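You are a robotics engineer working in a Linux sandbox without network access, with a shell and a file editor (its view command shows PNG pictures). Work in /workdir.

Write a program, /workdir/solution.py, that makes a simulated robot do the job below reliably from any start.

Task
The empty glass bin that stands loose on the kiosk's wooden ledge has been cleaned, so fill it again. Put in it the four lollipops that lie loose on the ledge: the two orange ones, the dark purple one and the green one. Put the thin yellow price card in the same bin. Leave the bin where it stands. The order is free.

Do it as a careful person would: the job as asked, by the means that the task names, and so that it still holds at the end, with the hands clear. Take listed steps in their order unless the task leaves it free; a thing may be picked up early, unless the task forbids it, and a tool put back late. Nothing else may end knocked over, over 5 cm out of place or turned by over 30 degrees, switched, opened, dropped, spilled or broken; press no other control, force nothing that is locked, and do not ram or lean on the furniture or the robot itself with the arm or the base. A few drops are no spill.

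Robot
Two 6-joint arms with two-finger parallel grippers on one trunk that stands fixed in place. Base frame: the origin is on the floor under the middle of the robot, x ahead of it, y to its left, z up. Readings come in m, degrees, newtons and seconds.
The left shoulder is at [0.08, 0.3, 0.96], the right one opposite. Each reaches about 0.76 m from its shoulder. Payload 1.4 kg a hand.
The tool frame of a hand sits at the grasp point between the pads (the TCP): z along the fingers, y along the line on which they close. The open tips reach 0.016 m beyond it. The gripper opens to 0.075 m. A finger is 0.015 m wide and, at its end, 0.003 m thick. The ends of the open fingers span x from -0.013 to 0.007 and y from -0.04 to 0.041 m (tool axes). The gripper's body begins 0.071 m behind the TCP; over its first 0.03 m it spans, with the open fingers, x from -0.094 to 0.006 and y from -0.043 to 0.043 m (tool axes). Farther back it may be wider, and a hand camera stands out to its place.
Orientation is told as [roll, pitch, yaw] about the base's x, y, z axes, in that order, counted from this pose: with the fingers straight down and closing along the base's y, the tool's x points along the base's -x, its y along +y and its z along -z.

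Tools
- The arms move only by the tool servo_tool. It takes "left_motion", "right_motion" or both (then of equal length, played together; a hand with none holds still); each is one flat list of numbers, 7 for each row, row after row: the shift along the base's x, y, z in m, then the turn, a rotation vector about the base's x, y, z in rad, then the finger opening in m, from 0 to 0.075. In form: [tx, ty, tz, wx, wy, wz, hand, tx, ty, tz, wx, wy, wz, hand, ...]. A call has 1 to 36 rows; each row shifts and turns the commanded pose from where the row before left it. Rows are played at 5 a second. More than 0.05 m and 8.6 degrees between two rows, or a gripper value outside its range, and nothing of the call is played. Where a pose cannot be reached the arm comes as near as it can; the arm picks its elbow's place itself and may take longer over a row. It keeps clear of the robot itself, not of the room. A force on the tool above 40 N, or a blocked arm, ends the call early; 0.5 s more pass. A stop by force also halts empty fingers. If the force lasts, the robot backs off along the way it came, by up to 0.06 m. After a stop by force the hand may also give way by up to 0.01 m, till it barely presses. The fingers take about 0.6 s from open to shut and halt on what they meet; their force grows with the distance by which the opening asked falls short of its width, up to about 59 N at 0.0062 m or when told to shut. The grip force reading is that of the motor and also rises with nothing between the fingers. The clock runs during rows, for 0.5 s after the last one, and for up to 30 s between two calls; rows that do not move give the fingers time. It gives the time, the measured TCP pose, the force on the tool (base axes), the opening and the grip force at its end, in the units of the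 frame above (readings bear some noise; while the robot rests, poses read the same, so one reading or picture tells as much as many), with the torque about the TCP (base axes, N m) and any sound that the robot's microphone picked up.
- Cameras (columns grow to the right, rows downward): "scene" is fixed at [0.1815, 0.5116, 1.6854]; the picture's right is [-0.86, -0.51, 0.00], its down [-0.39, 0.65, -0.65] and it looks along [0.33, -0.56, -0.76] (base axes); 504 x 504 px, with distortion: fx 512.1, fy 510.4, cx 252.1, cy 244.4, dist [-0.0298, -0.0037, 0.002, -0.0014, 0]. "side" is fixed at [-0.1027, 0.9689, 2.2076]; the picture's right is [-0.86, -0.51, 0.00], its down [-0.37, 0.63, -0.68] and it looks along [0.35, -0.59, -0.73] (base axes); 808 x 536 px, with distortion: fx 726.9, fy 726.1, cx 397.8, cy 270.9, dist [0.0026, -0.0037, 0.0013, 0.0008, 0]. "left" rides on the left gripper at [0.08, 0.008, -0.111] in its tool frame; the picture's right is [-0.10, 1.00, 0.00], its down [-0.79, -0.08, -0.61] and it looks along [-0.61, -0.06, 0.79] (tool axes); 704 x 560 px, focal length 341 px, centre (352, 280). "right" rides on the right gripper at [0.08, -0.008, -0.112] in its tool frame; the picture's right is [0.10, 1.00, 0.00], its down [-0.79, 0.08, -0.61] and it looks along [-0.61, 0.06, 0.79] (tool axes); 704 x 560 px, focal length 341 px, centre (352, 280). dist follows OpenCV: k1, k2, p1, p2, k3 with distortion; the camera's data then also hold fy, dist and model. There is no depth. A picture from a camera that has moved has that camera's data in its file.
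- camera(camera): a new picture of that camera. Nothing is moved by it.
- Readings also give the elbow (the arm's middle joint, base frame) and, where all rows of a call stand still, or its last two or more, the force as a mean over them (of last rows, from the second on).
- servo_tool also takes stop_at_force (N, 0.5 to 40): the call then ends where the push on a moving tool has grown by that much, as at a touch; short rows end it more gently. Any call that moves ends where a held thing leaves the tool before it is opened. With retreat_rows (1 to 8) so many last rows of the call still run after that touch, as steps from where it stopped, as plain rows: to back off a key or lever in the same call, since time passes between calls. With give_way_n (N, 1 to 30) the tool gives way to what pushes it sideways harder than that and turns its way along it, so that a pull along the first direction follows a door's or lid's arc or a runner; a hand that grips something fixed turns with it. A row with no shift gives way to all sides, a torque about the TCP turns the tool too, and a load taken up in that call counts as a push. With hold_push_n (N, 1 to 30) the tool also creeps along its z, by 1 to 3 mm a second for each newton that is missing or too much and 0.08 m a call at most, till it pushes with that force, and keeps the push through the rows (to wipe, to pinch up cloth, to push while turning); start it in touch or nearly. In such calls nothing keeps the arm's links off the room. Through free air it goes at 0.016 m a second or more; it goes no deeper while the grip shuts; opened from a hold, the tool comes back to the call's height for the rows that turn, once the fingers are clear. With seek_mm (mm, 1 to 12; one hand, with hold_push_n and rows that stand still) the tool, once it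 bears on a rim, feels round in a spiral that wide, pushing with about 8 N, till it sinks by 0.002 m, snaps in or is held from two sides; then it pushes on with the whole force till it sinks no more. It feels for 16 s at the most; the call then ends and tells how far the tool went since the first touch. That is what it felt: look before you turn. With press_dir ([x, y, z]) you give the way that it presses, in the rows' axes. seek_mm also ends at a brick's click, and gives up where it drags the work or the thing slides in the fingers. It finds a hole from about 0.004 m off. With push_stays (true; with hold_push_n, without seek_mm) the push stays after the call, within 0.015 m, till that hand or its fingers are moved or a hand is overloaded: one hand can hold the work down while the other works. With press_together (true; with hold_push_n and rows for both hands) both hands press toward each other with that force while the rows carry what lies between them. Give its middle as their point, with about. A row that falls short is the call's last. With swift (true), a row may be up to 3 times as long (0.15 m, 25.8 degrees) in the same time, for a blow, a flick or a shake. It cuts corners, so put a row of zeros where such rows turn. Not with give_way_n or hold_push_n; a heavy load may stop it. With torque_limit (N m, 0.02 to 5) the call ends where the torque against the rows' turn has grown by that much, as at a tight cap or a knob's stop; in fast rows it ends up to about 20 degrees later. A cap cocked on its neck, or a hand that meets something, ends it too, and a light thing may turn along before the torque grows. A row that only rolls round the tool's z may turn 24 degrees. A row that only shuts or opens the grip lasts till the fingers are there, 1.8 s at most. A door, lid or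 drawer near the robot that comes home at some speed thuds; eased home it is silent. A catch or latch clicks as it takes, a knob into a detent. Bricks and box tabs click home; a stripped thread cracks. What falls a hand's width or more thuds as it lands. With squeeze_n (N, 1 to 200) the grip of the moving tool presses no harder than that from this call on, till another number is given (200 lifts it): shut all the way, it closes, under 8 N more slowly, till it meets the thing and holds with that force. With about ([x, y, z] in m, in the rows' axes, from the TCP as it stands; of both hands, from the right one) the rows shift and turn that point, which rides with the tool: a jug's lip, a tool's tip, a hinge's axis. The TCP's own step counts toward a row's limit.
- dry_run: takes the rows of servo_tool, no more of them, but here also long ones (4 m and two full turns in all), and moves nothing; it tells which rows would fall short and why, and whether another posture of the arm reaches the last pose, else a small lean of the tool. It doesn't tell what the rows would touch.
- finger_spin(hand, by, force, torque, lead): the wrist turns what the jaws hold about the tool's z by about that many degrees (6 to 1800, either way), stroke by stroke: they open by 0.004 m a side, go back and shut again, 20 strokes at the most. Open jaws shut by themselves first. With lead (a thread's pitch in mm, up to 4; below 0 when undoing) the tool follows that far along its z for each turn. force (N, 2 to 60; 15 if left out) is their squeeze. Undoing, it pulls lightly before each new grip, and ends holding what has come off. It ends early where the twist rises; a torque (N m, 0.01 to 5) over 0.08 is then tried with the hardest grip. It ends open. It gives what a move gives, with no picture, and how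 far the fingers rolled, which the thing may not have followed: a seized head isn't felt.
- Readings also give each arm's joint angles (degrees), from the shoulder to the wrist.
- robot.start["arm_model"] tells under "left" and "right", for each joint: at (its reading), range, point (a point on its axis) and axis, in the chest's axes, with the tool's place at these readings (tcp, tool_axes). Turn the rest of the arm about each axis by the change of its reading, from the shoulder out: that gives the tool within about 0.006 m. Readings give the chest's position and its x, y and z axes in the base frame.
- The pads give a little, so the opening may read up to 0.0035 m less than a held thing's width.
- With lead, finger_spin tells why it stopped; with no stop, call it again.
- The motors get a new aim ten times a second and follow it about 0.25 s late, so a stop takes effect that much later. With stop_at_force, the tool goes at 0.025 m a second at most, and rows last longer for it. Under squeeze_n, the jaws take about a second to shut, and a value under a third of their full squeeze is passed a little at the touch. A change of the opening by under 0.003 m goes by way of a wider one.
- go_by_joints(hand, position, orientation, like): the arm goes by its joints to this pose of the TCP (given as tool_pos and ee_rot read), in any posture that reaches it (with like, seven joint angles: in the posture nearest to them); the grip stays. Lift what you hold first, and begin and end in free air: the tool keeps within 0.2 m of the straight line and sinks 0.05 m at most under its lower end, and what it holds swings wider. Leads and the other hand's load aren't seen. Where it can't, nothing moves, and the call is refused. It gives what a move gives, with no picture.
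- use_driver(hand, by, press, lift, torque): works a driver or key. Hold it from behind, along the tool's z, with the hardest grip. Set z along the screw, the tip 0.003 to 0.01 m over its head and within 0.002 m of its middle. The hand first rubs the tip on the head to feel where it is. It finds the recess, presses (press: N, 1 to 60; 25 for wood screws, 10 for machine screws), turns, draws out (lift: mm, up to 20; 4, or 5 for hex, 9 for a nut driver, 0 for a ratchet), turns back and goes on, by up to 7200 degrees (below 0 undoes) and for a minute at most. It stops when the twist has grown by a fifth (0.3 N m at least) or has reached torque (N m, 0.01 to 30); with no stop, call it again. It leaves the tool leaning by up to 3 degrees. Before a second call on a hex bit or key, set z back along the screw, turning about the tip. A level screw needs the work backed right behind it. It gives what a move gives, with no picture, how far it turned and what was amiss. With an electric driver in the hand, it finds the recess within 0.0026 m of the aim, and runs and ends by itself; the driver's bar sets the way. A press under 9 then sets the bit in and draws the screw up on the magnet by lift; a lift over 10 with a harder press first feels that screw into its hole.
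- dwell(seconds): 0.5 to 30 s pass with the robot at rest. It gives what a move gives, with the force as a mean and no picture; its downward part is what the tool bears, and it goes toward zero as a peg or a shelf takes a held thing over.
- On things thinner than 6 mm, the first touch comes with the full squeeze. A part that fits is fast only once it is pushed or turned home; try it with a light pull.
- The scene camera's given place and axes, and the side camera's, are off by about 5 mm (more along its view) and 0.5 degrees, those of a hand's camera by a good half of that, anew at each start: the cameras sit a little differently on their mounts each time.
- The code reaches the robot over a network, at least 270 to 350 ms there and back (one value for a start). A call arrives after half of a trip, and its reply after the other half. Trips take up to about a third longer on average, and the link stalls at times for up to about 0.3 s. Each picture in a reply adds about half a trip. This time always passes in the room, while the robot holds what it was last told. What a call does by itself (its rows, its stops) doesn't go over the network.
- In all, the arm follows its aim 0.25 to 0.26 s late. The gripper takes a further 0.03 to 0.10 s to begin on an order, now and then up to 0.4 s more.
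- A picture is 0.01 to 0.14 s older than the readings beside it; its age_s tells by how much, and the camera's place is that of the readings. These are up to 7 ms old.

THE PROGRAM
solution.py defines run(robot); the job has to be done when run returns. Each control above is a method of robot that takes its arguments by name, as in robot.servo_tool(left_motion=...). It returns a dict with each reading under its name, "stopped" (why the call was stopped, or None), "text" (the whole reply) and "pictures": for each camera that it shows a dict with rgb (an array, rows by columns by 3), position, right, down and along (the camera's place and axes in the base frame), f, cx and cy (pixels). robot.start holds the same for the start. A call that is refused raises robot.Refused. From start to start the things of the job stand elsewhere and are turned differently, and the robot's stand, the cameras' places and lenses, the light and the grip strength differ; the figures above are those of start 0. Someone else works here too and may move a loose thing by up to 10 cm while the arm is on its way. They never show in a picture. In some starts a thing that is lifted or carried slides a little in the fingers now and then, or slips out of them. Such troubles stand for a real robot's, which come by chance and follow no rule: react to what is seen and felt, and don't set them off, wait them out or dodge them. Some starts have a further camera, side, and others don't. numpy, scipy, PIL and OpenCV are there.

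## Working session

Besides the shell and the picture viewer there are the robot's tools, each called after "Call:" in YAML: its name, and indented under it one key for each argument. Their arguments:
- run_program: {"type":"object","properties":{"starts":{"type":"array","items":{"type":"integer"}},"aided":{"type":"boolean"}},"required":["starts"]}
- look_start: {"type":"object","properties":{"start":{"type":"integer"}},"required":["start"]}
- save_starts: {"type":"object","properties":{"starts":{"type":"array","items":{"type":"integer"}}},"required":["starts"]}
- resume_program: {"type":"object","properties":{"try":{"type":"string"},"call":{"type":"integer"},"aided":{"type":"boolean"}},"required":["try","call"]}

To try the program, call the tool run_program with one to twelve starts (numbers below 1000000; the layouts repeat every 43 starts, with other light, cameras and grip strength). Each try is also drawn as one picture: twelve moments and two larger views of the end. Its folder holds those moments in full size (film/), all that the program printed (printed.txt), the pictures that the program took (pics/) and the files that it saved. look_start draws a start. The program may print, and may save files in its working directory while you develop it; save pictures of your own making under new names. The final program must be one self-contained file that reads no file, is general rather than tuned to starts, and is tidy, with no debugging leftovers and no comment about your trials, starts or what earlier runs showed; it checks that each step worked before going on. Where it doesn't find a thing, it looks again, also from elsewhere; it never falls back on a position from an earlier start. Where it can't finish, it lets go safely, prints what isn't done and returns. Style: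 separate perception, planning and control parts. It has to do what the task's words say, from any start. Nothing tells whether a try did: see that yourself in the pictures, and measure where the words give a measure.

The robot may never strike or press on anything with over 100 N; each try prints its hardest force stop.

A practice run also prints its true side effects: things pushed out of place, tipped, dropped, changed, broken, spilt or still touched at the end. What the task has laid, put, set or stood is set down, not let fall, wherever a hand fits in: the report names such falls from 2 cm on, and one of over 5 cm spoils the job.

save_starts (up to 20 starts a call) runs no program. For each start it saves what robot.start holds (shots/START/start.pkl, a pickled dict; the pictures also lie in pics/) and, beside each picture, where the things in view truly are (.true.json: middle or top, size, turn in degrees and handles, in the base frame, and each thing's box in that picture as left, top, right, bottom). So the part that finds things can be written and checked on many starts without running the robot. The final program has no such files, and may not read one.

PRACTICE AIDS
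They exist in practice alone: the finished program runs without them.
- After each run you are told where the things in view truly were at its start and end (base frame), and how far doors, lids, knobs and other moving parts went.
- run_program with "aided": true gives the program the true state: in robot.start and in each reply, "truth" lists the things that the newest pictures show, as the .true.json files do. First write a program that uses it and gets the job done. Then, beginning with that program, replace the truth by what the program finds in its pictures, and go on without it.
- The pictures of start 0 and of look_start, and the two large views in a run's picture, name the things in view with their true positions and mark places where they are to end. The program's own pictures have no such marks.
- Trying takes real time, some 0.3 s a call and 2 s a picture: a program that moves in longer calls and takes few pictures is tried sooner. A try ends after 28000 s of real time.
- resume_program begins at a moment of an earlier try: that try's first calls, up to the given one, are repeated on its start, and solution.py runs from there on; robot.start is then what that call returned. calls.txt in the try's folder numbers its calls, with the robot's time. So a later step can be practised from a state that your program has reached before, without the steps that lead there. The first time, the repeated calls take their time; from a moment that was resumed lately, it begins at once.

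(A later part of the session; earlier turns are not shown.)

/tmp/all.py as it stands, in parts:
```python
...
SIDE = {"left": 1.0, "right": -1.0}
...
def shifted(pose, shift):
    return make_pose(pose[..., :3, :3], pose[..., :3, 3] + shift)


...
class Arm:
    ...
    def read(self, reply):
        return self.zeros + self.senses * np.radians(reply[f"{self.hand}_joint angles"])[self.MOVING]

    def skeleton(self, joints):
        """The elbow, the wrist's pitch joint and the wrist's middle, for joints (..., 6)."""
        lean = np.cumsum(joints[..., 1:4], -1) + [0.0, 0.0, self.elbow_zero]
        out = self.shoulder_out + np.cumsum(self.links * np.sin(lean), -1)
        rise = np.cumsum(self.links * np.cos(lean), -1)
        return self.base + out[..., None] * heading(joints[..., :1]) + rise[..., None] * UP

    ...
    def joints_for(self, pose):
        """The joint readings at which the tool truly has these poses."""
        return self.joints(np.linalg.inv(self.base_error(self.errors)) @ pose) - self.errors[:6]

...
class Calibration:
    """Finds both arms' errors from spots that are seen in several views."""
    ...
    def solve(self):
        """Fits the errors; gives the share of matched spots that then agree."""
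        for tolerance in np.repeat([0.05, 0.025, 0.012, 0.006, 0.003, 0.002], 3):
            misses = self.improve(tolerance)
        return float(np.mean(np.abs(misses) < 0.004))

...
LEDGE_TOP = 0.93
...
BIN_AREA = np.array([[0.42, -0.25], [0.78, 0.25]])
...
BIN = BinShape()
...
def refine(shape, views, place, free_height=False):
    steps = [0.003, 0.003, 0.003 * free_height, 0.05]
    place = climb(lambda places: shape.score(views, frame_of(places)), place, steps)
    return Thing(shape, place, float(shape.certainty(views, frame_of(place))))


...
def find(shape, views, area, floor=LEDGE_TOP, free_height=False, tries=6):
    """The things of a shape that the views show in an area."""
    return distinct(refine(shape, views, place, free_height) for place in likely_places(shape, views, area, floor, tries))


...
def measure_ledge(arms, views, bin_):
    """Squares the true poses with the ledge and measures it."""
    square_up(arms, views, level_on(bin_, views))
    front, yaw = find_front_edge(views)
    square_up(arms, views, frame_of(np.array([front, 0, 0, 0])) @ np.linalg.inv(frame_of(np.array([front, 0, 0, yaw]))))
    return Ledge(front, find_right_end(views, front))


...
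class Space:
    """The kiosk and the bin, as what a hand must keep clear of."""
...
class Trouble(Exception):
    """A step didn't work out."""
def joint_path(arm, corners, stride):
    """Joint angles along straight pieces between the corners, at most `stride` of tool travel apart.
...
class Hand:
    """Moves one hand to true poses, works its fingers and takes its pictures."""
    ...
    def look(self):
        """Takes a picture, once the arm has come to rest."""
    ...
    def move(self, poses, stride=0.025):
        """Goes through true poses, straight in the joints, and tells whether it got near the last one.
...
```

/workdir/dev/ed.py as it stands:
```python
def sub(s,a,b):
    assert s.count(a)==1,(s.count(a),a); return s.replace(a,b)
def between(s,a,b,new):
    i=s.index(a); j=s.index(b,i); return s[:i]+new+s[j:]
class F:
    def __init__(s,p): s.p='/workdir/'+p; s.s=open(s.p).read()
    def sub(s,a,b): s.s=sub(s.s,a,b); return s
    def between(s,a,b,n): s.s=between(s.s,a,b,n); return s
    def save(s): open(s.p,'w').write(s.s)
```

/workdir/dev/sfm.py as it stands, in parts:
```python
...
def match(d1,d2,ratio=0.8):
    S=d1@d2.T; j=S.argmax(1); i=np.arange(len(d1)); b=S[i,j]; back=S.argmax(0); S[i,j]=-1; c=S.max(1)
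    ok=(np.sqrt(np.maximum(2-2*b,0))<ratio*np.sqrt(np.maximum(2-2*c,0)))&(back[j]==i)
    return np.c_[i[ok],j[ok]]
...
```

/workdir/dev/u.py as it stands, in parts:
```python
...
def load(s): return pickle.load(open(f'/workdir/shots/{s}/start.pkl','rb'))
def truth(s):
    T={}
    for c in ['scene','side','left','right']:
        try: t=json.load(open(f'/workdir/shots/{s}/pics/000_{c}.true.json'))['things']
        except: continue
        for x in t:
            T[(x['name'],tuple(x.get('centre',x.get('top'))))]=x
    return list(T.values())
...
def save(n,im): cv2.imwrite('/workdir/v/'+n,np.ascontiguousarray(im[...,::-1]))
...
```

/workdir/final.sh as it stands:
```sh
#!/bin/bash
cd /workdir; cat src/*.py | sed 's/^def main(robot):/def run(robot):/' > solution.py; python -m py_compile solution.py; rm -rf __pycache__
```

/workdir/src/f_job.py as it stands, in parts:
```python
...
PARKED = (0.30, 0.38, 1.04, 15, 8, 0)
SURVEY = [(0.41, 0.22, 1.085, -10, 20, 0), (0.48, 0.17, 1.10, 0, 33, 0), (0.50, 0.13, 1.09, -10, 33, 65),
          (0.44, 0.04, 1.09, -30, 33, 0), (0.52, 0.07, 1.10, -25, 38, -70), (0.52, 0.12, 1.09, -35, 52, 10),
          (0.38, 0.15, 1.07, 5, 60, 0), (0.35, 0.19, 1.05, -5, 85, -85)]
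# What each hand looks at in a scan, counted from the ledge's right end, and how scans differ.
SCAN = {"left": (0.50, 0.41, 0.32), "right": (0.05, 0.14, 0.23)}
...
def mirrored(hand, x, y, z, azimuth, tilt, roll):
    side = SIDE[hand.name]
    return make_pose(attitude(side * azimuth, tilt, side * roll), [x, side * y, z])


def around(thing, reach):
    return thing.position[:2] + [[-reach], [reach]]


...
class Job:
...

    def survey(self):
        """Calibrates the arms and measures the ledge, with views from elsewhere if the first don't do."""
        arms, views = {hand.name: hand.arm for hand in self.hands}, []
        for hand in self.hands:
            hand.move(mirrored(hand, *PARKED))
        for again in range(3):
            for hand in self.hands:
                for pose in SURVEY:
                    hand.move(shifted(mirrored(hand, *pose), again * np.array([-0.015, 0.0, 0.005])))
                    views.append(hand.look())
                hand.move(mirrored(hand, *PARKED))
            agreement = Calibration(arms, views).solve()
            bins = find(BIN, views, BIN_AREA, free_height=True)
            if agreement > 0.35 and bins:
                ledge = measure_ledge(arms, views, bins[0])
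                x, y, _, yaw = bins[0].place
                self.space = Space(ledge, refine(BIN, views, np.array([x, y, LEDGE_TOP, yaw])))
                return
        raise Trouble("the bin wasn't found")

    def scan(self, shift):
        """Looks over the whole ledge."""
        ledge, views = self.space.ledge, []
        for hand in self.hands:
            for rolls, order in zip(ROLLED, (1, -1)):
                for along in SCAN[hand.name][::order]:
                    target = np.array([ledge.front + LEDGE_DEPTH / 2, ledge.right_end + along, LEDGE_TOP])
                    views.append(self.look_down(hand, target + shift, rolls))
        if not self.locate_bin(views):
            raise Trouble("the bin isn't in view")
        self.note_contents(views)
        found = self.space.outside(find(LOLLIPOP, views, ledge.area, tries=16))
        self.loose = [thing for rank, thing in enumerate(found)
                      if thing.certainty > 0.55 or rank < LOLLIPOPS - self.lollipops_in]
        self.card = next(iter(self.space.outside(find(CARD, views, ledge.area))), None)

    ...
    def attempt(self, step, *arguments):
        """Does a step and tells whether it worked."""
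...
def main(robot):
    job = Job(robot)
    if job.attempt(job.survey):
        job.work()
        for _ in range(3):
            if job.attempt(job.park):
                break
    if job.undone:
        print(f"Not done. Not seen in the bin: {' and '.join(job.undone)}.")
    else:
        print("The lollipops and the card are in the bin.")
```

Call:
resume_program:
  try: "029_start317"
  call: 2
  aided: true

```text
start 317: the program ran to its end; ended at 5 s after 0 calls; force stops 0; side effects: none; picture: runs/032_start317/film.png
truly, at the start (base frame, m): price card middle [0.545, -0.185, 0.931], turned -90.0 degrees; $ 250 glass bin top [0.61, 0.022, 0.934], turned 87.0 degrees; lollipop middle [0.565, 0.148, 0.939], turned -30.0 degrees; lollipop middle [0.584, 0.191, 0.939], turned -15.0 degrees; lollipop middle [0.611, -0.181, 0.939], turned -82.0 degrees; dotted lollipop middle [0.656, 0.251, 0.939], turned 8.0 degrees; taped note middle [0.497, -0.425, 0.878]; chocolate wafer middle [0.557, -0.287, 0.941], turned -4.0 degrees; key fob middle [0.567, 0.291, 0.936], turned -125.0 degrees; chocolate wafer middle [0.557, -0.287, 0.957], turned -4.0 degrees; blue wafer carton middle [0.59, -0.289, 0.964], turned -94.0 degrees; delivery note middle [0.602, 0.319, 0.93]; brass door key middle [0.608, 0.308, 0.932], turned to -0.0 degrees (shut -35.0, open 100.0); delivery note middle [0.608, 0.326, 0.931]; steel door key middle [0.61, 0.317, 0.934], turned to 0.0 degrees (shut -35.0, open 100.0); sealed wafer carton middle [0.582, -0.399, 0.958], turned -94.0 degrees
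truly, at the end (base frame, m): price card middle [0.545, -0.185, 0.931], turned -90.0 degrees; $ 250 glass bin top [0.61, 0.022, 0.934], turned 87.0 degrees; lollipop middle [0.565, 0.148, 0.939], turned -30.0 degrees; lollipop middle [0.584, 0.191, 0.939], turned -15.0 degrees; lollipop middle [0.611, -0.181, 0.939], turned -82.0 degrees; dotted lollipop middle [0.656, 0.251, 0.939], turned 8.0 degrees; taped note middle [0.497, -0.425, 0.878]; chocolate wafer middle [0.557, -0.287, 0.941], turned -4.0 degrees; chocolate wafer middle [0.557, -0.287, 0.957], turned -4.0 degrees; blue wafer carton middle [0.59, -0.289, 0.964], turned -94.0 degrees; sealed wafer carton middle [0.582, -0.399, 0.958], turned -94.0 degrees; wrapped toffee middle [0.556, -0.397, 1.038], turned 75.0 degrees; chocolate wafer middle [0.623, -0.291, 0.941], turned -4.0 degrees; chocolate wafer middle [0.624, -0.291, 0.957], turned -4.0 degrees; wrapped toffee middle [0.587, -0.392, 1.038], turned -108.0 degrees; wrapped toffee middle [0.576, -0.393, 1.055], turned -20.0 degrees
truly, parts that move: brass door key turns from -35 (shut) to 100 (open) degrees: -0 at the start, -0 to -0 on the way, -0 at the end; steel door key turns from -35 (shut) to 100 (open) degrees: 0 at the start, 0 to 0 on the way, 0 at the end
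time_s: 4.5
left_tool_pos: [0.2994, 0.3793, 1.0397]
left_ee_rot: [0.0, -8.2, 14.7]
left_contact_force: [0.3, -0.6, -1.0]
left_moment: [-0.01, -0.02, 0.02]
left_opening: 0.075
left_grip_force: 0.1
left_joint angles: [-18.1, -0.7, 0.0, 90.7, 81.8, 89.5, -3.3]
left_elbow: [0.0754, 0.3031, 1.2262]
right_tool_pos: [0.3922, -0.3106, 0.8994]
right_ee_rot: [-0.4, -0.3, -1.0]
right_contact_force: [0.6, 1.3, -0.5]
right_moment: [-0.01, 0.01, 0.01]
right_opening: 0.0752
right_grip_force: 0.0
right_joint angles: [-1.6, 24.6, 0.0, 92.9, 62.1, 90.4, -0.5]
right_elbow: [0.1903, -0.3002, 1.201]
right joints allow a turn about the tool's z of: [120.0, -120.0]
the right forearm leant on something, up to 13 N
chest position: [0.0, 0.0001, 0.9599]
chest axes: [[1.0, 0.0, 0.0], [0.0, 1.0, 0.0], [0.0, 0.0, 1.0]]
stops so far: 1
stopped in row 4 (right hand): the arm was blocked; the commanded pose is now the measured one
```

```bash
cd /workdir; cp dev/final_028.py solution.py; grep -l "blocked" runs/*/dbg.txt runs/*/printed.txt 2>/dev/null; grep -h -B2 -A2 "blocked" runs/*/dbg.txt | cut -c1-220 | head -40
```

```text
runs/017_start94/dbg.txt
runs/024_start134/dbg.txt
runs/024_start138/dbg.txt
runs/024_start153/dbg.txt
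runs/012_start51/printed.txt
runs/017_start94/printed.txt
runs/019_start98/printed.txt
runs/024_start134/printed.txt
runs/024_start138/printed.txt
runs/024_start153/printed.txt
runs/029_start317/printed.txt
runs/032_start317/printed.txt
[c109 p42] entered [-0.2  0.4  0.8] [-0.  -0.   0.1] F [1.6, -2.9, 3.2] lows [-4, 4, 1]
[c110 p42] release left 0.0519
[c110 p42] PRINT Setback: the way into the bin is blocked.
[c110 p42] PLAN left [0.645 0.229 0.945 0.249] 30/70/-8 40.4 o0.052 -35/57/-14 14.7 [0.64  0.226 0.946] [0.685 0.217 0.991]
[c110 p42] PLAN right [0.645 0.229 0.945 0.249] 35/75/23 218.6 o0.040 50/75/-60 68.6 [0.64  0.226 0.95 ] [0.666 0.138 0.963]
--
[c139 p50] entered [-0.1 -0.1  0.8] [-0.1 -0.  -0.1] F [-3.4, 1.1, -0.7] lows [-4, 6, 2, 2, 1]
[c140 p50] release left 0.0506
[c140 p50] PRINT Setback: the way into the bin is blocked.
[c140 p50] PLAN left [ 0.669 -0.152  0.945  4.98 ] -25/75/-40 74.5 o0.038 -22/56/-24 12.7 [ 0.664 -0.151  0.954] [0.696 0.215 0.991]
[c140 p50] PLAN right [ 0.669 -0.152  0.945  4.98 ] -27/61/-17 7.4 o0.044 51/75/-60 76.6 [ 0.664 -0.15   0.951] [0.667 0.136 0.962]
--
[c294 p61] entered [-0.2 -0.1  0.9] [ 0.  -0.1 -0.2] F [-2.2, -2.1, 2.5] lows [2, 0, 1]
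[c295 p61] release right 0.0303
[c295 p61] PRINT Setback: the way into the bin is blocked.
[c334 p73] find bin 12 [0.581 0.011 0.93  1.477] 0.76; next 0.00
[c334 p73] contents ['0.73', '0.72', '0.65'] 4 False
--
[c319 p64] entered [0.7 1.  0.1] [ 0.3 -0.1  0.1] F [0.3, 0.3, 0.4] lows [0, 3, 2, 0]
[c320 p64] release right 0.0303
[c320 p64] PRINT Setback: the way into the bin is blocked.
[c359 p76] find bin 12 [0.583 0.019 0.93  2.88 ] 0.65; next 0.00
[c359 p76] contents ['0.72', '0.60', '0.50', '0.47'] 4 False
--
[c294 p61] entered [-0.4 -1.6  0.5] [-0.5  0.1 -0.2] F [0.6, -0.1, 1.9] lows [4, 0, -2, 1, 1]
[c295 p61] release right 0.0302
[c295 p61] PRINT Setback: the way into the bin is blocked.
[c334 p73] find bin 12 [ 0.501 -0.034  0.93   0.006] 0.53; next 0.00
[c334 p73] contents ['0.65', '0.62', '0.54'] 4 False
```

```bash
cd /workdir; python - <<'E'
import pickle,glob,re,collections
cnt=collections.Counter(); n=0; calls=0
for f in sorted(glob.glob('runs/*/rec.pkl')):
    try: st,log,notes=pickle.load(open(f,'rb'))
    except Exception as e: print(f,e); continue
    n+=1
    for k,(name,kw,r) in enumerate(log):
        calls+=1
        for line in r.get('text','').split('\n'):
            if re.match(r'(time_s|left_|right_|chest|left joints|right joints)',line): continue
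            key=re.sub(r'-?[\d.]+','#',line)[:130]; cnt[key]+=1
            if 'leant' in line or 'blocked' in line:
                h='left' if 'left' in line else 'right'
                print(f.split('/')[1],k+1,line,r[h+'_tool_pos'],r[h+'_ee_rot'],r[h+'_elbow'])
print(n,calls)
for k,v in cnt.most_common(40): print(v,k)
E
cat runs/029_start317/pics/000_scene.json | head -c 600
```

```text
runs/007_start1/rec.pkl Ran out of input
runs/007_start3/rec.pkl Ran out of input
runs/011_start44/rec.pkl Ran out of input
runs/011_start45/rec.pkl Ran out of input
runs/011_start47/rec.pkl Ran out of input
runs/011_start51/rec.pkl Ran out of input
runs/011_start55/rec.pkl Ran out of input
runs/011_start71/rec.pkl Ran out of input
024_start145 2 the right forearm leant on something, up to 11 N [0.3002, -0.3794, 1.0405] [-0.1, -8.0, -14.8] [0.0751, -0.3062, 1.2256]
024_start147 2 the right forearm leant on something, up to 17 N [0.3007, -0.3777, 1.04] [0.1, -7.9, -14.7] [0.0797, -0.306, 1.2226]
025_start181 2 the right forearm leant on something, up to 6 N [0.3011, -0.3786, 1.0403] [0.2, -7.9, -15.0] [0.0781, -0.3087, 1.2241]
025_start188 2 the right forearm leant on something, up to 11 N [0.3007, -0.3801, 1.0401] [-0.2, -8.4, -14.6] [0.0753, -0.3038, 1.2253]
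85 21977
5563 taken
5 right hand out of reach, approached as far as the arm can: row # (row #: joint # at its end (# is at the shoulder); short by # m a
4 the right forearm leant on something, up to # N
2 right hand out of reach, approached as far as the arm can: row # (row #: the arm can't take that pose from this posture; short by 
2 heard: thud
1 right hand out of reach, approached as far as the arm can: row # (row #: the arm is stretched; short by # m and # degrees)
1 left hand out of reach, approached as far as the arm can: row # (row #: joint # at its end (# is at the shoulder); short by # m an
1 stopped in row # (left hand): the held thing left the tool; the commanded pose is now the measured one
1 left hand out of reach, approached as far as the arm can: row # (row #: the arm can't take that pose from this posture; short by #
1 stopped in row # (right hand): the held thing left the tool; the commanded pose is now the measured one
{"position": [0.2478, 0.5162, 1.7056], "right": [-0.8895, -0.457, 0.0], "down": [-0.3608, 0.7022, -0.6138], "along": [0.2805, -0.546, -0.7895], "f": 534.9, "cx": 252.1, "cy": 244.4, "fy": 533.1, "dist": [-0.0298, -0.0037, 0.002, -0.0014, 0], "model": "radial", "age_s": 0.04}
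```

View /workdir/runs/029_start317/pics/000_side.png

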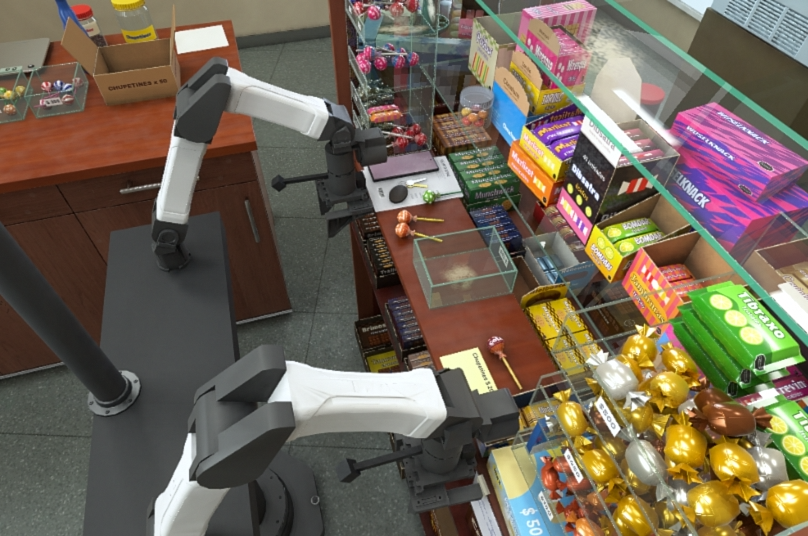

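```bash
cd /workdir/dev; python - <<'E'
from ed import F
f=F('src/f_job.py')
f.between('    def survey(self):','    def scan(self','''    def survey(self, views, shift):
        """Adds views of the kiosk to those so far, calibrates the arms by them and measures the ledge."""
        for hand in self.hands:
            draw_back(hand)
        for hand in self.hands:
            for pose in SURVEY:
                hand.move(shifted(mirrored(hand, *pose), shift))
                views.append(hand.look())
            hand.move(mirrored(hand, *PARKED))
        arms = {hand.name: hand.arm for hand in self.hands}
        if Calibration(arms, views).solve() < 0.35:
            raise Trouble("the views don't agree")
        bins = find(BIN, views, BIN_AREA, free_height=True)
        if not bins:
            raise Trouble("the bin wasn't found")
        ledge = measure_ledge(arms, views, bins[0])
        x, y, _, yaw = bins[0].place
        self.space = Space(ledge, refine(BIN, views, np.array([x, y, LEDGE_TOP, yaw])))

''')
f.sub('''def around(thing, reach):''','''def draw_back(hand):
    """Parks a hand while the kiosk isn't measured yet: first straight away from it, and only then outward."""
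    hand.move(shifted(hand.pose, [PARKED[0] - hand.pose[0, 3], -0.01 * SIDE[hand.name], 0.02]))
    hand.move(mirrored(hand, *PARKED))


def around(thing, reach):''')
f.sub('''# What each hand looks at''','''SURVEY_SHIFTS = np.outer(range(3), [-0.015, 0.0, 0.005])
# What each hand looks at''')
f.sub('''    if job.attempt(job.survey):
''','''    views = []
    if any(job.attempt(job.survey, views, shift) for shift in SURVEY_SHIFTS):
''')
f.save()
E
python - <<'E'
from u import *
import sys
G={}; exec(''.join(open(f).read() for f in sorted(glob.glob('/workdir/src/*.py'))),G) if 0 else None
import importlib.util,types,subprocess
open('/tmp/all.py','w').write(''.join(open(f).read() for f in sorted(glob.glob('/workdir/src/*.py'))))
sys.path.insert(0,'/tmp'); import all as S
seen={}
for s in list(range(60))+[317]:
    d=load(s); T=truth(s)
    c=[t for t in T if t['name']=='blue wafer carton']
    key=(round(d['right_tool_pos'][0],1),tuple(np.round(c[0]['centre'][:2],2)) if c else None)
    seen.setdefault(key,[]).append(s)
for k,v in seen.items(): print(k,v)
class R: pass
np.set_printoptions(precision=3,suppress=True,linewidth=200)
for s in (317,2):
  r=R(); r.start=load(s)
  for name in S.HANDS:
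    h=S.Hand(r,name); a=h.arm
    w=S.shifted(h.pose,[S.PARKED[0]-h.pose[0,3],-0.01*S.SIDE[name],0.02]); p=S.mirrored(h,*S.PARKED)
    q=S.joint_path(a,np.vstack([a.read(h.reply),a.joints_for(np.array([w,p]))]),0.025)
    if name=='right':
      print(s); print(np.c_[a.pose(q)[:,:3,3],a.skeleton(q)[:,1],a.skeleton(q)[:,2]])
E
```

```text
(0.4, (np.float64(0.59), np.float64(-0.34))) [0, 39, 43]
(0.4, (np.float64(0.59), np.float64(-0.29))) [1, 3, 5, 6, 9, 10, 11, 13, 15, 16, 17, 18, 19, 21, 29, 35, 36, 38, 44, 46, 48, 49, 52, 53, 54, 56, 58, 59, 317]
(0.3, (np.float64(0.54), np.float64(-0.29))) [2, 14, 27, 32, 40, 42, 45, 57]
(0.3, (np.float64(0.54), np.float64(-0.34))) [4, 20, 24, 30, 37, 41, 47]
(0.3, (np.float64(0.54), np.float64(-0.24))) [7, 50]
(0.4, (np.float64(0.64), np.float64(-0.29))) [8, 31, 51]
(0.4, (np.float64(0.64), np.float64(-0.24))) [12, 22, 26, 55]
(0.3, None) [23, 33]
(0.4, (np.float64(0.64), np.float64(-0.34))) [25, 28, 34]
317
[[ 0.398 -0.303  0.885  0.441 -0.302  1.125  0.441 -0.302  1.051]
 [ 0.391 -0.302  0.888  0.433 -0.301  1.128  0.434 -0.301  1.054]
 [ 0.376 -0.3    0.893  0.418 -0.299  1.133  0.419 -0.299  1.059]
 [ 0.352 -0.297  0.899  0.395 -0.296  1.139  0.396 -0.296  1.065]
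 [ 0.329 -0.295  0.903  0.372 -0.294  1.143  0.372 -0.294  1.069]
 [ 0.305 -0.293  0.905  0.348 -0.292  1.145  0.348 -0.292  1.071]
 [ 0.306 -0.303  0.92   0.345 -0.303  1.161  0.346 -0.303  1.087]
 [ 0.31  -0.316  0.94   0.345 -0.318  1.182  0.348 -0.318  1.108]
 [ 0.313 -0.329  0.96   0.342 -0.332  1.202  0.347 -0.333  1.128]
 [ 0.313 -0.343  0.98   0.338 -0.346  1.223  0.343 -0.347  1.149]
 [ 0.311 -0.356  1.     0.331 -0.359  1.243  0.338 -0.361  1.17 ]
 [ 0.307 -0.368  1.02   0.321 -0.371  1.264  0.33  -0.374  1.19 ]
 [ 0.302 -0.376  1.033  0.314 -0.379  1.277  0.323 -0.382  1.204]
 [ 0.3   -0.38   1.04   0.31  -0.382  1.284  0.32  -0.385  1.211]]
2
[[ 0.308 -0.3    0.885  0.349 -0.301  1.126  0.35  -0.301  1.052]
 [ 0.306 -0.297  0.892  0.347 -0.298  1.133  0.348 -0.298  1.059]
 [ 0.3   -0.29   0.905  0.341 -0.292  1.146  0.342 -0.291  1.072]
 [ 0.307 -0.303  0.924  0.343 -0.305  1.165  0.346 -0.305  1.091]
 [ 0.311 -0.316  0.943  0.343 -0.319  1.185  0.347 -0.32   1.111]
 [ 0.313 -0.329  0.962  0.341 -0.333  1.205  0.346 -0.334  1.131]
 [ 0.313 -0.343  0.982  0.336 -0.347  1.225  0.342 -0.348  1.151]
 [ 0.311 -0.356  1.001  0.33  -0.36   1.245  0.337 -0.361  1.171]
 [ 0.307 -0.368  1.021  0.321 -0.371  1.265  0.329 -0.374  1.191]
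 [ 0.302 -0.376  1.034  0.314 -0.379  1.278  0.323 -0.382  1.204]
 [ 0.3   -0.38   1.04   0.31  -0.382  1.284  0.32  -0.385  1.211]]
```

```bash
cd /workdir; ./final.sh; cp solution.py dev/final_033.py; tail -16 solution.py
```

```text
            if self.card and (self.lollipops_in >= LOLLIPOPS or round_ > 1):
                self.fetch(self.fetch_card)


def run(robot):
    job = Job(robot)
    views = []
    if any(job.attempt(job.survey, views, shift) for shift in SURVEY_SHIFTS):
        job.work()
        for _ in range(3):
            if job.attempt(job.park):
                break
    if job.undone:
        print(f"Not done. Not seen in the bin: {' and '.join(job.undone)}.")
    else:
        print("The lollipops and the card are in the bin.")
```

Call:
run_program:
  starts: [325,326,327,328,329,330,331,332,333,334,335,336]
  aided: false

```text
start 325: the program ran to its end; ended at 916 s after 327 calls; force stops 0; side effects: none; picture: runs/033_start325/film.png
truly, at the start (base frame, m): price card middle [0.495, -0.235, 0.931], turned -90.0 degrees; $ 250 glass bin top [0.515, -0.035, 0.934], turned -90.0 degrees; lollipop middle [0.515, 0.098, 0.939], turned -30.0 degrees; lollipop middle [0.534, 0.141, 0.939], turned -15.0 degrees; lollipop middle [0.573, -0.162, 0.939], turned -100.0 degrees; dotted lollipop middle [0.611, 0.15, 0.938], turned 0.0 degrees; chocolate wafer middle [0.507, -0.337, 0.941], turned -4.0 degrees; chocolate wafer middle [0.507, -0.337, 0.957], turned -4.0 degrees; taped note middle [0.447, -0.475, 0.878]; key fob middle [0.517, 0.241, 0.936], turned -125.0 degrees; mobile phone middle [0.55, 0.328, 0.935], turned -91.0 degrees; delivery note middle [0.552, 0.269, 0.93]; blue wafer carton middle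 [0.54, -0.339, 0.964], turned -94.0 degrees; delivery note middle [0.558, 0.276, 0.931]; brass door key middle [0.558, 0.258, 0.932], turned to -0.0 degrees (shut -35.0, open 100.0); steel door key middle [0.56, 0.267, 0.934], turned to 0.0 degrees (shut -35.0, open 100.0)
truly, at the end (base frame, m): price card middle [0.549, -0.044, 0.961], turned -87.0 degrees; $ 250 glass bin top [0.515, -0.035, 0.934], turned -90.0 degrees; lollipop middle [0.529, -0.046, 0.943], turned 25.0 degrees; lollipop middle [0.545, -0.049, 0.944], turned -53.0 degrees; lollipop middle [0.534, -0.043, 0.951], turned -178.0 degrees; dotted lollipop middle [0.517, -0.037, 0.948], turned -33.0 degrees; wrapped toffee middle [0.506, -0.447, 1.038], turned 75.0 degrees; wrapped mint middle [0.506, 0.471, 1.021], turned 165.0 degrees; wrapped mint middle [0.496, 0.492, 1.039], turned 93.0 degrees; chocolate wafer middle [0.507, -0.337, 0.957], turned -4.0 degrees; wrapped mint middle [0.506, 0.482, 1.032], turned -127.0 degrees; chocolate wafer middle [0.507, -0.337, 0.941], turned -4.0 degrees; wrapped toffee middle [0.526, -0.443, 1.055], turned -20.0 degrees; wrapped mint middle [0.496, 0.511, 1.028], turned 89.0 degrees; chew packet middle [0.535, 0.411, 1.02], turned 1.0 degrees; wrapped mint middle [0.496, 0.492, 0.961], turned 93.0 degrees
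truly, parts that move: brass door key turns from -35 (shut) to 100 (open) degrees: -0 at the start, -0 to -0 on the way, -0 at the end; steel door key turns from -35 (shut) to 100 (open) degrees: 0 at the start, 0 to 0 on the way, 0 at the end
The lollipops and the card are in the bin.

start 326: the program did not end by itself; ended at 169 s after 91 calls; force stops 0; side effects: none; picture: runs/033_start326/film.png
truly, at the start (base frame, m): price card middle [0.595, -0.235, 0.931], turned -90.0 degrees; $ 250 glass bin top [0.613, -0.018, 0.934], turned 91.0 degrees; lollipop middle [0.615, 0.098, 0.939], turned -30.0 degrees; lollipop middle [0.634, 0.141, 0.939], turned -15.0 degrees; lollipop middle [0.637, -0.161, 0.939], turned 173.0 degrees; dotted lollipop middle [0.704, 0.159, 0.938], turned -3.0 degrees; chocolate wafer middle [0.607, -0.337, 0.941], turned -4.0 degrees; chocolate wafer middle [0.607, -0.337, 0.957], turned -4.0 degrees; taped note middle [0.547, -0.475, 0.878]; key fob middle [0.617, 0.241, 0.936], turned -125.0 degrees; mobile phone middle [0.65, 0.328, 0.935], turned -91.0 degrees; blue wafer carton middle [0.64, -0.339, 0.964], turned -94.0 degrees; delivery note middle [0.652, 0.269, 0.93]; delivery note middle [0.658, 0.276, 0.931]; brass door key middle [0.658, 0.258, 0.932], turned to -0.0 degrees (shut -35.0, open 100.0); steel door key middle [0.66, 0.267, 0.934], turned to 0.0 degrees (shut -35.0, open 100.0)
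truly, at the end (base frame, m): price card middle [0.595, -0.235, 0.931], turned -90.0 degrees; $ 250 glass bin top [0.613, -0.018, 0.934], turned 91.0 degrees; lollipop middle [0.615, 0.098, 0.939], turned -30.0 degrees; lollipop middle [0.634, 0.141, 0.939], turned -15.0 degrees; lollipop middle [0.637, -0.161, 0.939], turned 173.0 degrees; dotted lollipop middle [0.704, 0.159, 0.938], turned -3.0 degrees; chocolate wafer middle [0.607, -0.337, 0.957], turned -4.0 degrees; chocolate wafer middle [0.607, -0.337, 0.941], turned -4.0 degrees; blue wafer carton middle [0.64, -0.339, 0.964], turned -94.0 degrees; chocolate wafer middle [0.674, -0.341, 0.957], turned -4.0 degrees; chocolate slab middle [0.662, -0.406, 1.072], turned 180.0 degrees; wrapped bonbon middle [0.611, -0.429, 1.166], turned 179.0 degrees; sealed wafer carton middle [0.632, -0.449, 0.958], turned -94.0 degrees; wrapped bonbon middle [0.656, -0.427, 1.171], turned -113.0 degrees; glass bin middle [0.613, -0.018, 0.962], turned 91.0 degrees; wrapped bonbon middle [0.596, -0.439, 1.192], turned -95.0 degrees
truly, parts that move: brass door key turns from -35 (shut) to 100 (open) degrees: -0 at the start, -0 to -0 on the way, -0 at the end; steel door key turns from -35 (shut) to 100 (open) degrees: 0 at the start, 0 to 0 on the way, 0 at the end

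start 327: the simulator could not run this start; take another

start 328: the program ran to its end; ended at 958 s after 348 calls; force stops 0; side effects: none; picture: runs/033_start328/film.png
truly, at the start (base frame, m): price card middle [0.495, -0.185, 0.931], turned -90.0 degrees; $ 250 glass bin top [0.521, 0.026, 0.934], turned -83.0 degrees; lollipop middle [0.515, 0.148, 0.939], turned -30.0 degrees; lollipop middle [0.534, 0.191, 0.939], turned -15.0 degrees; lollipop middle [0.594, -0.16, 0.939], turned -94.0 degrees; dotted lollipop middle [0.611, 0.2, 0.938], turned 0.0 degrees; taped note middle [0.447, -0.425, 0.878]; chocolate wafer middle [0.507, -0.287, 0.941], turned -4.0 degrees; key fob middle [0.517, 0.291, 0.936], turned -125.0 degrees; chocolate wafer middle [0.507, -0.287, 0.957], turned -4.0 degrees; delivery note middle [0.552, 0.319, 0.93]; blue wafer carton middle [0.54, -0.289, 0.964], turned -94.0 degrees; brass door key middle [0.558, 0.308, 0.932], turned to -0.0 degrees (shut -35.0, open 100.0); delivery note middle [0.558, 0.326, 0.931]; sealed wafer carton middle [0.532, -0.399, 0.958], turned -94.0 degrees; steel door key middle [0.56, 0.317, 0.934], turned to 0.0 degrees (shut -35.0, open 100.0)
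truly, at the end (base frame, m): price card middle [0.548, 0.025, 0.954], turned -79.0 degrees; $ 250 glass bin top [0.521, 0.026, 0.934], turned -83.0 degrees; lollipop middle [0.53, 0.025, 0.943], turned 34.0 degrees; lollipop middle [0.555, 0.032, 0.943], turned -25.0 degrees; lollipop middle [0.532, 0.074, 0.943], turned 16.0 degrees; dotted lollipop middle [0.527, 0.029, 0.947], turned -5.0 degrees; wrapped toffee middle [0.506, -0.397, 1.038], turned 75.0 degrees; taped note middle [0.447, -0.425, 0.878]; wrapped toffee middle [0.515, -0.447, 1.038], turned -41.0 degrees; wrapped toffee middle [0.526, -0.393, 1.055], turned -20.0 degrees; wrapped toffee middle [0.508, -0.47, 1.07], turned -59.0 degrees; wrapped toffee middle [0.504, -0.484, 1.038], turned 56.0 degrees; wrapped toffee middle [0.509, -0.473, 1.054], turned -46.0 degrees; wrapped toffee middle [0.53, -0.417, 1.052], turned 170.0 degrees; wrapped toffee middle [0.524, -0.455, 1.054], turned 134.0 degrees; wrapped toffee middle [0.537, -0.392, 1.038], turned -108.0 degrees
truly, parts that move: brass door key turns from -35 (shut) to 100 (open) degrees: -0 at the start, -0 to -0 on the way, -0 at the end; steel door key turns from -35 (shut) to 100 (open) degrees: 0 at the start, 0 to 0 on the way, 0 at the end
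The lollipops and the card are in the bin.

start 329: the program ran to its end; ended at 1058 s after 391 calls; force stops 0; side effects: none; picture: runs/033_start329/film.png
truly, at the start (base frame, m): price card middle [0.586, -0.216, 0.931], turned 83.0 degrees; $ 250 glass bin top [0.654, -0.054, 0.934], turned 89.0 degrees; lollipop middle [0.615, 0.098, 0.939], turned -30.0 degrees; lollipop middle [0.634, 0.141, 0.939], turned -15.0 degrees; lollipop middle [0.676, -0.184, 0.939], turned -84.0 degrees; dotted lollipop middle [0.71, 0.146, 0.938], turned -9.0 degrees; chocolate wafer middle [0.607, -0.337, 0.941], turned -4.0 degrees; chocolate wafer middle [0.607, -0.337, 0.957], turned -4.0 degrees; taped note middle [0.547, -0.475, 0.878]; key fob middle [0.617, 0.241, 0.936], turned -125.0 degrees; mobile phone middle [0.65, 0.328, 0.935], turned -91.0 degrees; blue wafer carton middle [0.64, -0.339, 0.964], turned -94.0 degrees; delivery note middle [0.652, 0.269, 0.93]; delivery note middle [0.658, 0.276, 0.931]; brass door key middle [0.658, 0.258, 0.932], turned to -0.0 degrees (shut -35.0, open 100.0); steel door key middle [0.66, 0.267, 0.934], turned to 0.0 degrees (shut -35.0, open 100.0)
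truly, at the end (base frame, m): price card middle [0.646, -0.029, 0.959], turned 179.0 degrees; $ 250 glass bin top [0.654, -0.054, 0.934], turned 89.0 degrees; lollipop middle [0.678, -0.061, 0.943], turned -30.0 degrees; lollipop middle [0.671, -0.076, 0.946], turned 8.0 degrees; lollipop middle [0.705, -0.047, 0.972], turned -35.0 degrees; dotted lollipop middle [0.65, -0.062, 0.948], turned -14.0 degrees; taped note middle [0.547, -0.475, 0.878]; wrapped toffee middle [0.606, -0.447, 1.038], turned 75.0 degrees; wrapped mint middle [0.596, 0.492, 1.039], turned 93.0 degrees; wrapped mint middle [0.606, 0.471, 1.021], turned 165.0 degrees; chocolate wafer middle [0.607, -0.337, 0.957], turned -4.0 degrees; wrapped mint middle [0.606, 0.482, 1.032], turned -127.0 degrees; chocolate wafer middle [0.607, -0.337, 0.941], turned -4.0 degrees; wrapped mint middle [0.596, 0.492, 0.961], turned 93.0 degrees; lollipop middle [0.628, 0.501, 1.114], turned 48.0 degrees; wrapped toffee middle [0.626, -0.443, 1.055], turned -20.0 degrees
truly, parts that move: brass door key turns from -35 (shut) to 100 (open) degrees: -0 at the start, -0 to -0 on the way, -0 at the end; steel door key turns from -35 (shut) to 100 (open) degrees: 0 at the start, 0 to 0 on the way, 0 at the end
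Setback: a move was stopped (stopped in row 1 (right hand): the held thing left the tool; the commanded pose is now the measured one).
The lollipops and the card are in the bin.

start 330: the simulator could not run this start; take another

start 331: the program ran to its end; ended at 875 s after 310 calls; force stops 0; side effects: none; picture: runs/033_start331/film.png
truly, at the start (base frame, m): price card middle [0.495, -0.235, 0.931], turned -90.0 degrees; $ 250 glass bin top [0.515, -0.035, 0.934], turned -90.0 degrees; lollipop middle [0.515, 0.098, 0.939], turned -30.0 degrees; lollipop middle [0.534, 0.141, 0.939], turned -15.0 degrees; lollipop middle [0.589, -0.199, 0.939], turned -131.0 degrees; dotted lollipop middle [0.611, 0.15, 0.938], turned 0.0 degrees; chocolate wafer middle [0.507, -0.337, 0.957], turned -4.0 degrees; key fob middle [0.517, 0.241, 0.936], turned -125.0 degrees; taped note middle [0.447, -0.475, 0.878]; mobile phone middle [0.55, 0.328, 0.935], turned -91.0 degrees; delivery note middle [0.552, 0.269, 0.93]; blue wafer carton middle [0.54, -0.339, 0.964], turned -94.0 degrees; delivery note middle [0.558, 0.276, 0.931]; brass door key middle [0.558, 0.258, 0.932], turned to -0.0 degrees (shut -35.0, open 100.0); steel door key middle [0.56, 0.267, 0.934], turned to 0.0 degrees (shut -35.0, open 100.0); wrapped mint middle [0.506, 0.471, 0.943], turned 165.0 degrees
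truly, at the end (base frame, m): price card middle [0.534, -0.044, 0.969], turned -109.0 degrees; $ 250 glass bin top [0.515, -0.035, 0.934], turned -90.0 degrees; lollipop middle [0.53, -0.035, 0.943], turned 30.0 degrees; lollipop middle [0.555, -0.029, 0.943], turned -44.0 degrees; lollipop middle [0.522, -0.03, 0.949], turned -178.0 degrees; dotted lollipop middle [0.526, -0.027, 0.946], turned -20.0 degrees; wrapped toffee middle [0.506, -0.447, 1.038], turned 75.0 degrees; wrapped mint middle [0.506, 0.471, 1.021], turned 165.0 degrees; wrapped mint middle [0.496, 0.492, 1.039], turned 93.0 degrees; wrapped mint middle [0.506, 0.482, 1.032], turned -127.0 degrees; chocolate wafer middle [0.507, -0.337, 0.957], turned -4.0 degrees; wrapped mint middle [0.496, 0.511, 1.028], turned 89.0 degrees; chew packet middle [0.535, 0.411, 1.02], turned 1.0 degrees; chocolate wafer middle [0.507, -0.337, 0.941], turned -4.0 degrees; wrapped mint middle [0.496, 0.492, 0.961], turned 93.0 degrees; lollipop middle [0.528, 0.501, 1.114], turned 48.0 degrees
truly, parts that move: brass door key turns from -35 (shut) to 100 (open) degrees: -0 at the start, -0 to -0 on the way, -0 at the end; steel door key turns from -35 (shut) to 100 (open) degrees: 0 at the start, 0 to 0 on the way, 0 at the end
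The lollipops and the card are in the bin.

start 332: the program ran to its end; ended at 950 s after 352 calls; force stops 0; side effects: lollipop was let fall 3 cm into its place; picture: runs/033_start332/film.png
truly, at the start (base frame, m): price card middle [0.598, -0.177, 0.931], turned -178.0 degrees; $ 250 glass bin top [0.628, 0.008, 0.934], turned -93.0 degrees; lollipop middle [0.615, 0.148, 0.939], turned -30.0 degrees; lollipop middle [0.634, 0.191, 0.939], turned -15.0 degrees; lollipop middle [0.641, -0.096, 0.939], turned 18.0 degrees; dotted lollipop middle [0.707, 0.147, 0.938], turned 12.0 degrees; taped note middle [0.547, -0.425, 0.878]; chocolate wafer middle [0.607, -0.287, 0.941], turned -4.0 degrees; key fob middle [0.617, 0.291, 0.936], turned -125.0 degrees; chocolate wafer middle [0.607, -0.287, 0.957], turned -4.0 degrees; blue wafer carton middle [0.64, -0.289, 0.964], turned -94.0 degrees; delivery note middle [0.652, 0.319, 0.93]; brass door key middle [0.658, 0.308, 0.932], turned to -0.0 degrees (shut -35.0, open 100.0); sealed wafer carton middle [0.632, -0.399, 0.958], turned -94.0 degrees; delivery note middle [0.658, 0.326, 0.931]; steel door key middle [0.66, 0.317, 0.934], turned to 0.0 degrees (shut -35.0, open 100.0)
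truly, at the end (base frame, m): price card middle [0.645, 0.016, 0.972], turned -120.0 degrees; $ 250 glass bin top [0.628, 0.008, 0.934], turned -93.0 degrees; lollipop middle [0.662, 0.004, 0.943], turned 32.0 degrees; lollipop middle [0.63, 0.01, 0.943], turned 29.0 degrees; lollipop middle [0.636, 0.044, 0.943], turned -9.0 degrees; dotted lollipop middle [0.658, 0.035, 0.944], turned 15.0 degrees; taped note middle [0.547, -0.425, 0.878]; wrapped toffee middle [0.606, -0.397, 1.038], turned 75.0 degrees; wrapped toffee middle [0.604, -0.484, 1.038], turned 56.0 degrees; wrapped toffee middle [0.615, -0.447, 1.038], turned -41.0 degrees; wrapped toffee middle [0.608, -0.47, 1.07], turned -59.0 degrees; wrapped toffee middle [0.609, -0.473, 1.054], turned -46.0 degrees; wrapped toffee middle [0.626, -0.393, 1.055], turned -20.0 degrees; wrapped bonbon middle [0.6, -0.426, 1.166], turned 101.0 degrees; chocolate wafer middle [0.607, -0.287, 0.957], turned -4.0 degrees; wrapped bonbon middle [0.596, -0.389, 1.192], turned -95.0 degrees
truly, parts that move: brass door key turns from -35 (shut) to 100 (open) degrees: -0 at the start, -0 to -0 on the way, -0 at the end; steel door key turns from -35 (shut) to 100 (open) degrees: 0 at the start, 0 to 0 on the way, 0 at the end
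The lollipops and the card are in the bin.

start 333: the simulator could not run this start; take another

start 334: the simulator could not run this start; take another

start 335: the program ran to its end; ended at 1597 s after 594 calls; force stops 0; side effects: lolly carton on the floor; glass bin was pushed out of place; picture: runs/033_start335/film.png
truly, at the start (base frame, m): price card middle [0.595, -0.235, 0.931], turned -90.0 degrees; $ 250 glass bin top [0.642, -0.067, 0.934], turned -97.0 degrees; lollipop middle [0.615, 0.098, 0.939], turned -30.0 degrees; lollipop middle [0.634, 0.141, 0.939], turned -15.0 degrees; lollipop middle [0.66, -0.202, 0.939], turned -90.0 degrees; dotted lollipop middle [0.711, 0.15, 0.938], turned 0.0 degrees; chocolate wafer middle [0.607, -0.337, 0.957], turned -4.0 degrees; key fob middle [0.617, 0.241, 0.936], turned -125.0 degrees; taped note middle [0.547, -0.475, 0.878]; blue wafer carton middle [0.64, -0.339, 0.964], turned -94.0 degrees; mobile phone middle [0.65, 0.328, 0.935], turned -91.0 degrees; delivery note middle [0.652, 0.269, 0.93]; delivery note middle [0.658, 0.276, 0.931]; brass door key middle [0.658, 0.258, 0.932], turned to -0.0 degrees (shut -35.0, open 100.0); steel door key middle [0.66, 0.267, 0.934], turned to 0.0 degrees (shut -35.0, open 100.0); wrapped mint middle [0.606, 0.471, 0.943], turned 165.0 degrees
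truly, at the end (base frame, m): price card middle [0.7, -0.119, 0.96], turned -54.0 degrees; $ 250 glass bin top [0.68, -0.106, 0.934], turned -132.0 degrees; lollipop middle [0.71, -0.113, 0.943], turned -39.0 degrees; lollipop middle [0.724, -0.119, 0.945], turned 5.0 degrees; lollipop middle [0.552, -0.381, 0.009], turned -70.0 degrees; dotted lollipop middle [0.723, -0.1, 0.943], turned -56.0 degrees; taped note middle [0.547, -0.475, 0.878]; wrapped toffee middle [0.606, -0.447, 1.038], turned 75.0 degrees; wrapped mint middle [0.596, 0.492, 1.039], turned 93.0 degrees; wrapped mint middle [0.606, 0.471, 1.021], turned 165.0 degrees; chocolate wafer middle [0.607, -0.337, 0.957], turned -4.0 degrees; wrapped mint middle [0.606, 0.482, 1.032], turned -127.0 degrees; wrapped mint middle [0.596, 0.511, 1.028], turned 89.0 degrees; wrapped mint middle [0.596, 0.492, 0.961], turned 93.0 degrees; lollipop middle [0.628, 0.501, 1.114], turned 48.0 degrees; wrapped mint middle [0.602, 0.519, 1.017], turned 63.0 degrees
truly, parts that move: brass door key turns from -35 (shut) to 100 (open) degrees: -0 at the start, -0 to -0 on the way, -0 at the end; steel door key turns from -35 (shut) to 100 (open) degrees: 0 at the start, 0 to 0 on the way, 0 at the end
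Trying again: the hand fell short of where it was sent.
Trying again: the bin isn't where it was.
Trying again: the bin isn't where it was.
Setback: the way into the bin is blocked.
Setback: the fingers missed a lollipop's head.
Trying again: the hand fell short of where it was sent.
Trying again: the hand fell short of where it was sent.
Trying again: the hand fell short of where it was sent.
Setback: the way into the bin is blocked.
Not done. Not seen in the bin: 1 of the lollipops.

start 336: the program ran to its end; ended at 837 s after 315 calls; force stops 0; side effects: none; picture: runs/033_start336/film.png
truly, at the start (base frame, m): price card middle [0.545, -0.185, 0.931], turned -90.0 degrees; $ 250 glass bin top [0.584, -0.019, 0.934], turned -6.0 degrees; lollipop middle [0.565, 0.148, 0.939], turned -30.0 degrees; lollipop middle [0.584, 0.191, 0.939], turned -15.0 degrees; lollipop middle [0.628, -0.166, 0.939], turned 116.0 degrees; dotted lollipop middle [0.655, 0.222, 0.939], turned 28.0 degrees; taped note middle [0.497, -0.425, 0.878]; chocolate wafer middle [0.557, -0.287, 0.941], turned -4.0 degrees; key fob middle [0.567, 0.291, 0.936], turned -125.0 degrees; chocolate wafer middle [0.557, -0.287, 0.957], turned -4.0 degrees; blue wafer carton middle [0.59, -0.289, 0.964], turned -94.0 degrees; delivery note middle [0.602, 0.319, 0.93]; brass door key middle [0.608, 0.308, 0.932], turned to -0.0 degrees (shut -35.0, open 100.0); delivery note middle [0.608, 0.326, 0.931]; steel door key middle [0.61, 0.317, 0.934], turned to 0.0 degrees (shut -35.0, open 100.0); sealed wafer carton middle [0.582, -0.399, 0.958], turned -94.0 degrees
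truly, at the end (base frame, m): price card middle [0.587, 0.021, 0.952], turned -1.0 degrees; $ 250 glass bin top [0.583, -0.019, 0.934], turned -7.0 degrees; lollipop middle [0.611, -0.038, 0.943], turned -79.0 degrees; lollipop middle [0.585, -0.053, 0.943], turned -53.0 degrees; lollipop middle [0.583, -0.021, 0.951], turned 133.0 degrees; dotted lollipop middle [0.592, -0.054, 0.947], turned 24.0 degrees; wrapped toffee middle [0.556, -0.397, 1.038], turned 75.0 degrees; taped note middle [0.497, -0.425, 0.878]; wrapped toffee middle [0.565, -0.447, 1.038], turned -41.0 degrees; wrapped toffee middle [0.554, -0.484, 1.038], turned 56.0 degrees; wrapped toffee middle [0.576, -0.393, 1.055], turned -20.0 degrees; wrapped toffee middle [0.558, -0.47, 1.07], turned -59.0 degrees; wrapped toffee middle [0.559, -0.473, 1.054], turned -46.0 degrees; wrapped toffee middle [0.58, -0.417, 1.052], turned 170.0 degrees; chocolate wafer middle [0.557, -0.287, 0.957], turned -4.0 degrees; wrapped bonbon middle [0.55, -0.426, 1.166], turned 101.0 degrees
truly, parts that move: brass door key turns from -35 (shut) to 100 (open) degrees: -0 at the start, -0 to -0 on the way, -0 at the end; steel door key turns from -35 (shut) to 100 (open) degrees: 0 at the start, 0 to 0 on the way, 0 at the end
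The lollipops and the card are in the bin.
```

```bash
cd /workdir; free -m; uptime; ps aux --sort=-%cpu | head -5 | cut -c1-150; ls runs | grep 033; ls runs/033_start326; cat runs/033_start326/printed.txt; tail -4 runs/033_start326/calls.txt; ls runs/033_start327 2>/dev/null; dmesg 2>/dev/null | tail -5; ls -la --time-style=full-iso runs/033_*/printed.txt
```

```text
               total        used        free      shared  buff/cache   available
Mem:            3984         359        3643          13         209        3625
Swap:              0           0           0
 15:08:38 up  2:57,  0 users,  load average: 0.01, 0.09, 1.58
USER       PID %CPU %MEM    VSZ   RSS TTY      STAT START   TIME COMMAND
root        51  1.3  0.0      0     0 ?        S    12:11   2:26 [kswapd0]
root         1  0.9  0.3  65512 13472 ?        S<Ll 12:11   1:38 /process_api --firecracker-init --addr 0.0.0.0:2024 --max-ws-buffer-size 32768 --bloc
root      8668  0.3  0.0      0     0 ?        I    14:32   0:08 [kdamond.0]
033_start325
033_start326
033_start327
033_start328
033_start329
033_start330
033_start331
033_start332
033_start333
033_start334
033_start335
033_start336
calls.txt
film
film.png
pics
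printed.txt
solution.py
88 165.0 s camera
89 167.2 s servo_tool
90 168.5 s servo_tool
91 168.8 s camera
pics
printed.txt
solution.py
-rw-r--r-- 1 agent agent  43 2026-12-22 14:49:08.741146856 +0000 runs/033_start325/printed.txt
-rw-r--r-- 1 agent agent   0 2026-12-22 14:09:44.288518228 +0000 runs/033_start326/printed.txt
-rw-r--r-- 1 agent agent   0 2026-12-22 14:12:45.116128612 +0000 runs/033_start327/printed.txt
-rw-r--r-- 1 agent agent  43 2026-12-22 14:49:43.513148519 +0000 runs/033_start328/printed.txt
-rw-r--r-- 1 agent agent 178 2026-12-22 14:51:31.305153672 +0000 runs/033_start329/printed.txt
-rw-r--r-- 1 agent agent   0 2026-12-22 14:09:52.128469380 +0000 runs/033_start330/printed.txt
-rw-r--r-- 1 agent agent  43 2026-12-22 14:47:41.897142705 +0000 runs/033_start331/printed.txt
-rw-r--r-- 1 agent agent  43 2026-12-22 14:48:43.669145658 +0000 runs/033_start332/printed.txt
-rw-r--r-- 1 agent agent   0 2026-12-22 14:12:46.229968862 +0000 runs/033_start333/printed.txt
-rw-r--r-- 1 agent agent   0 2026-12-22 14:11:21.118335425 +0000 runs/033_start334/printed.txt
-rw-r--r-- 1 agent agent 490 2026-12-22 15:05:47.837194619 +0000 runs/033_start335/printed.txt
-rw-r--r-- 1 agent agent  43 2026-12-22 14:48:04.913143805 +0000 runs/033_start336/printed.txt
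```

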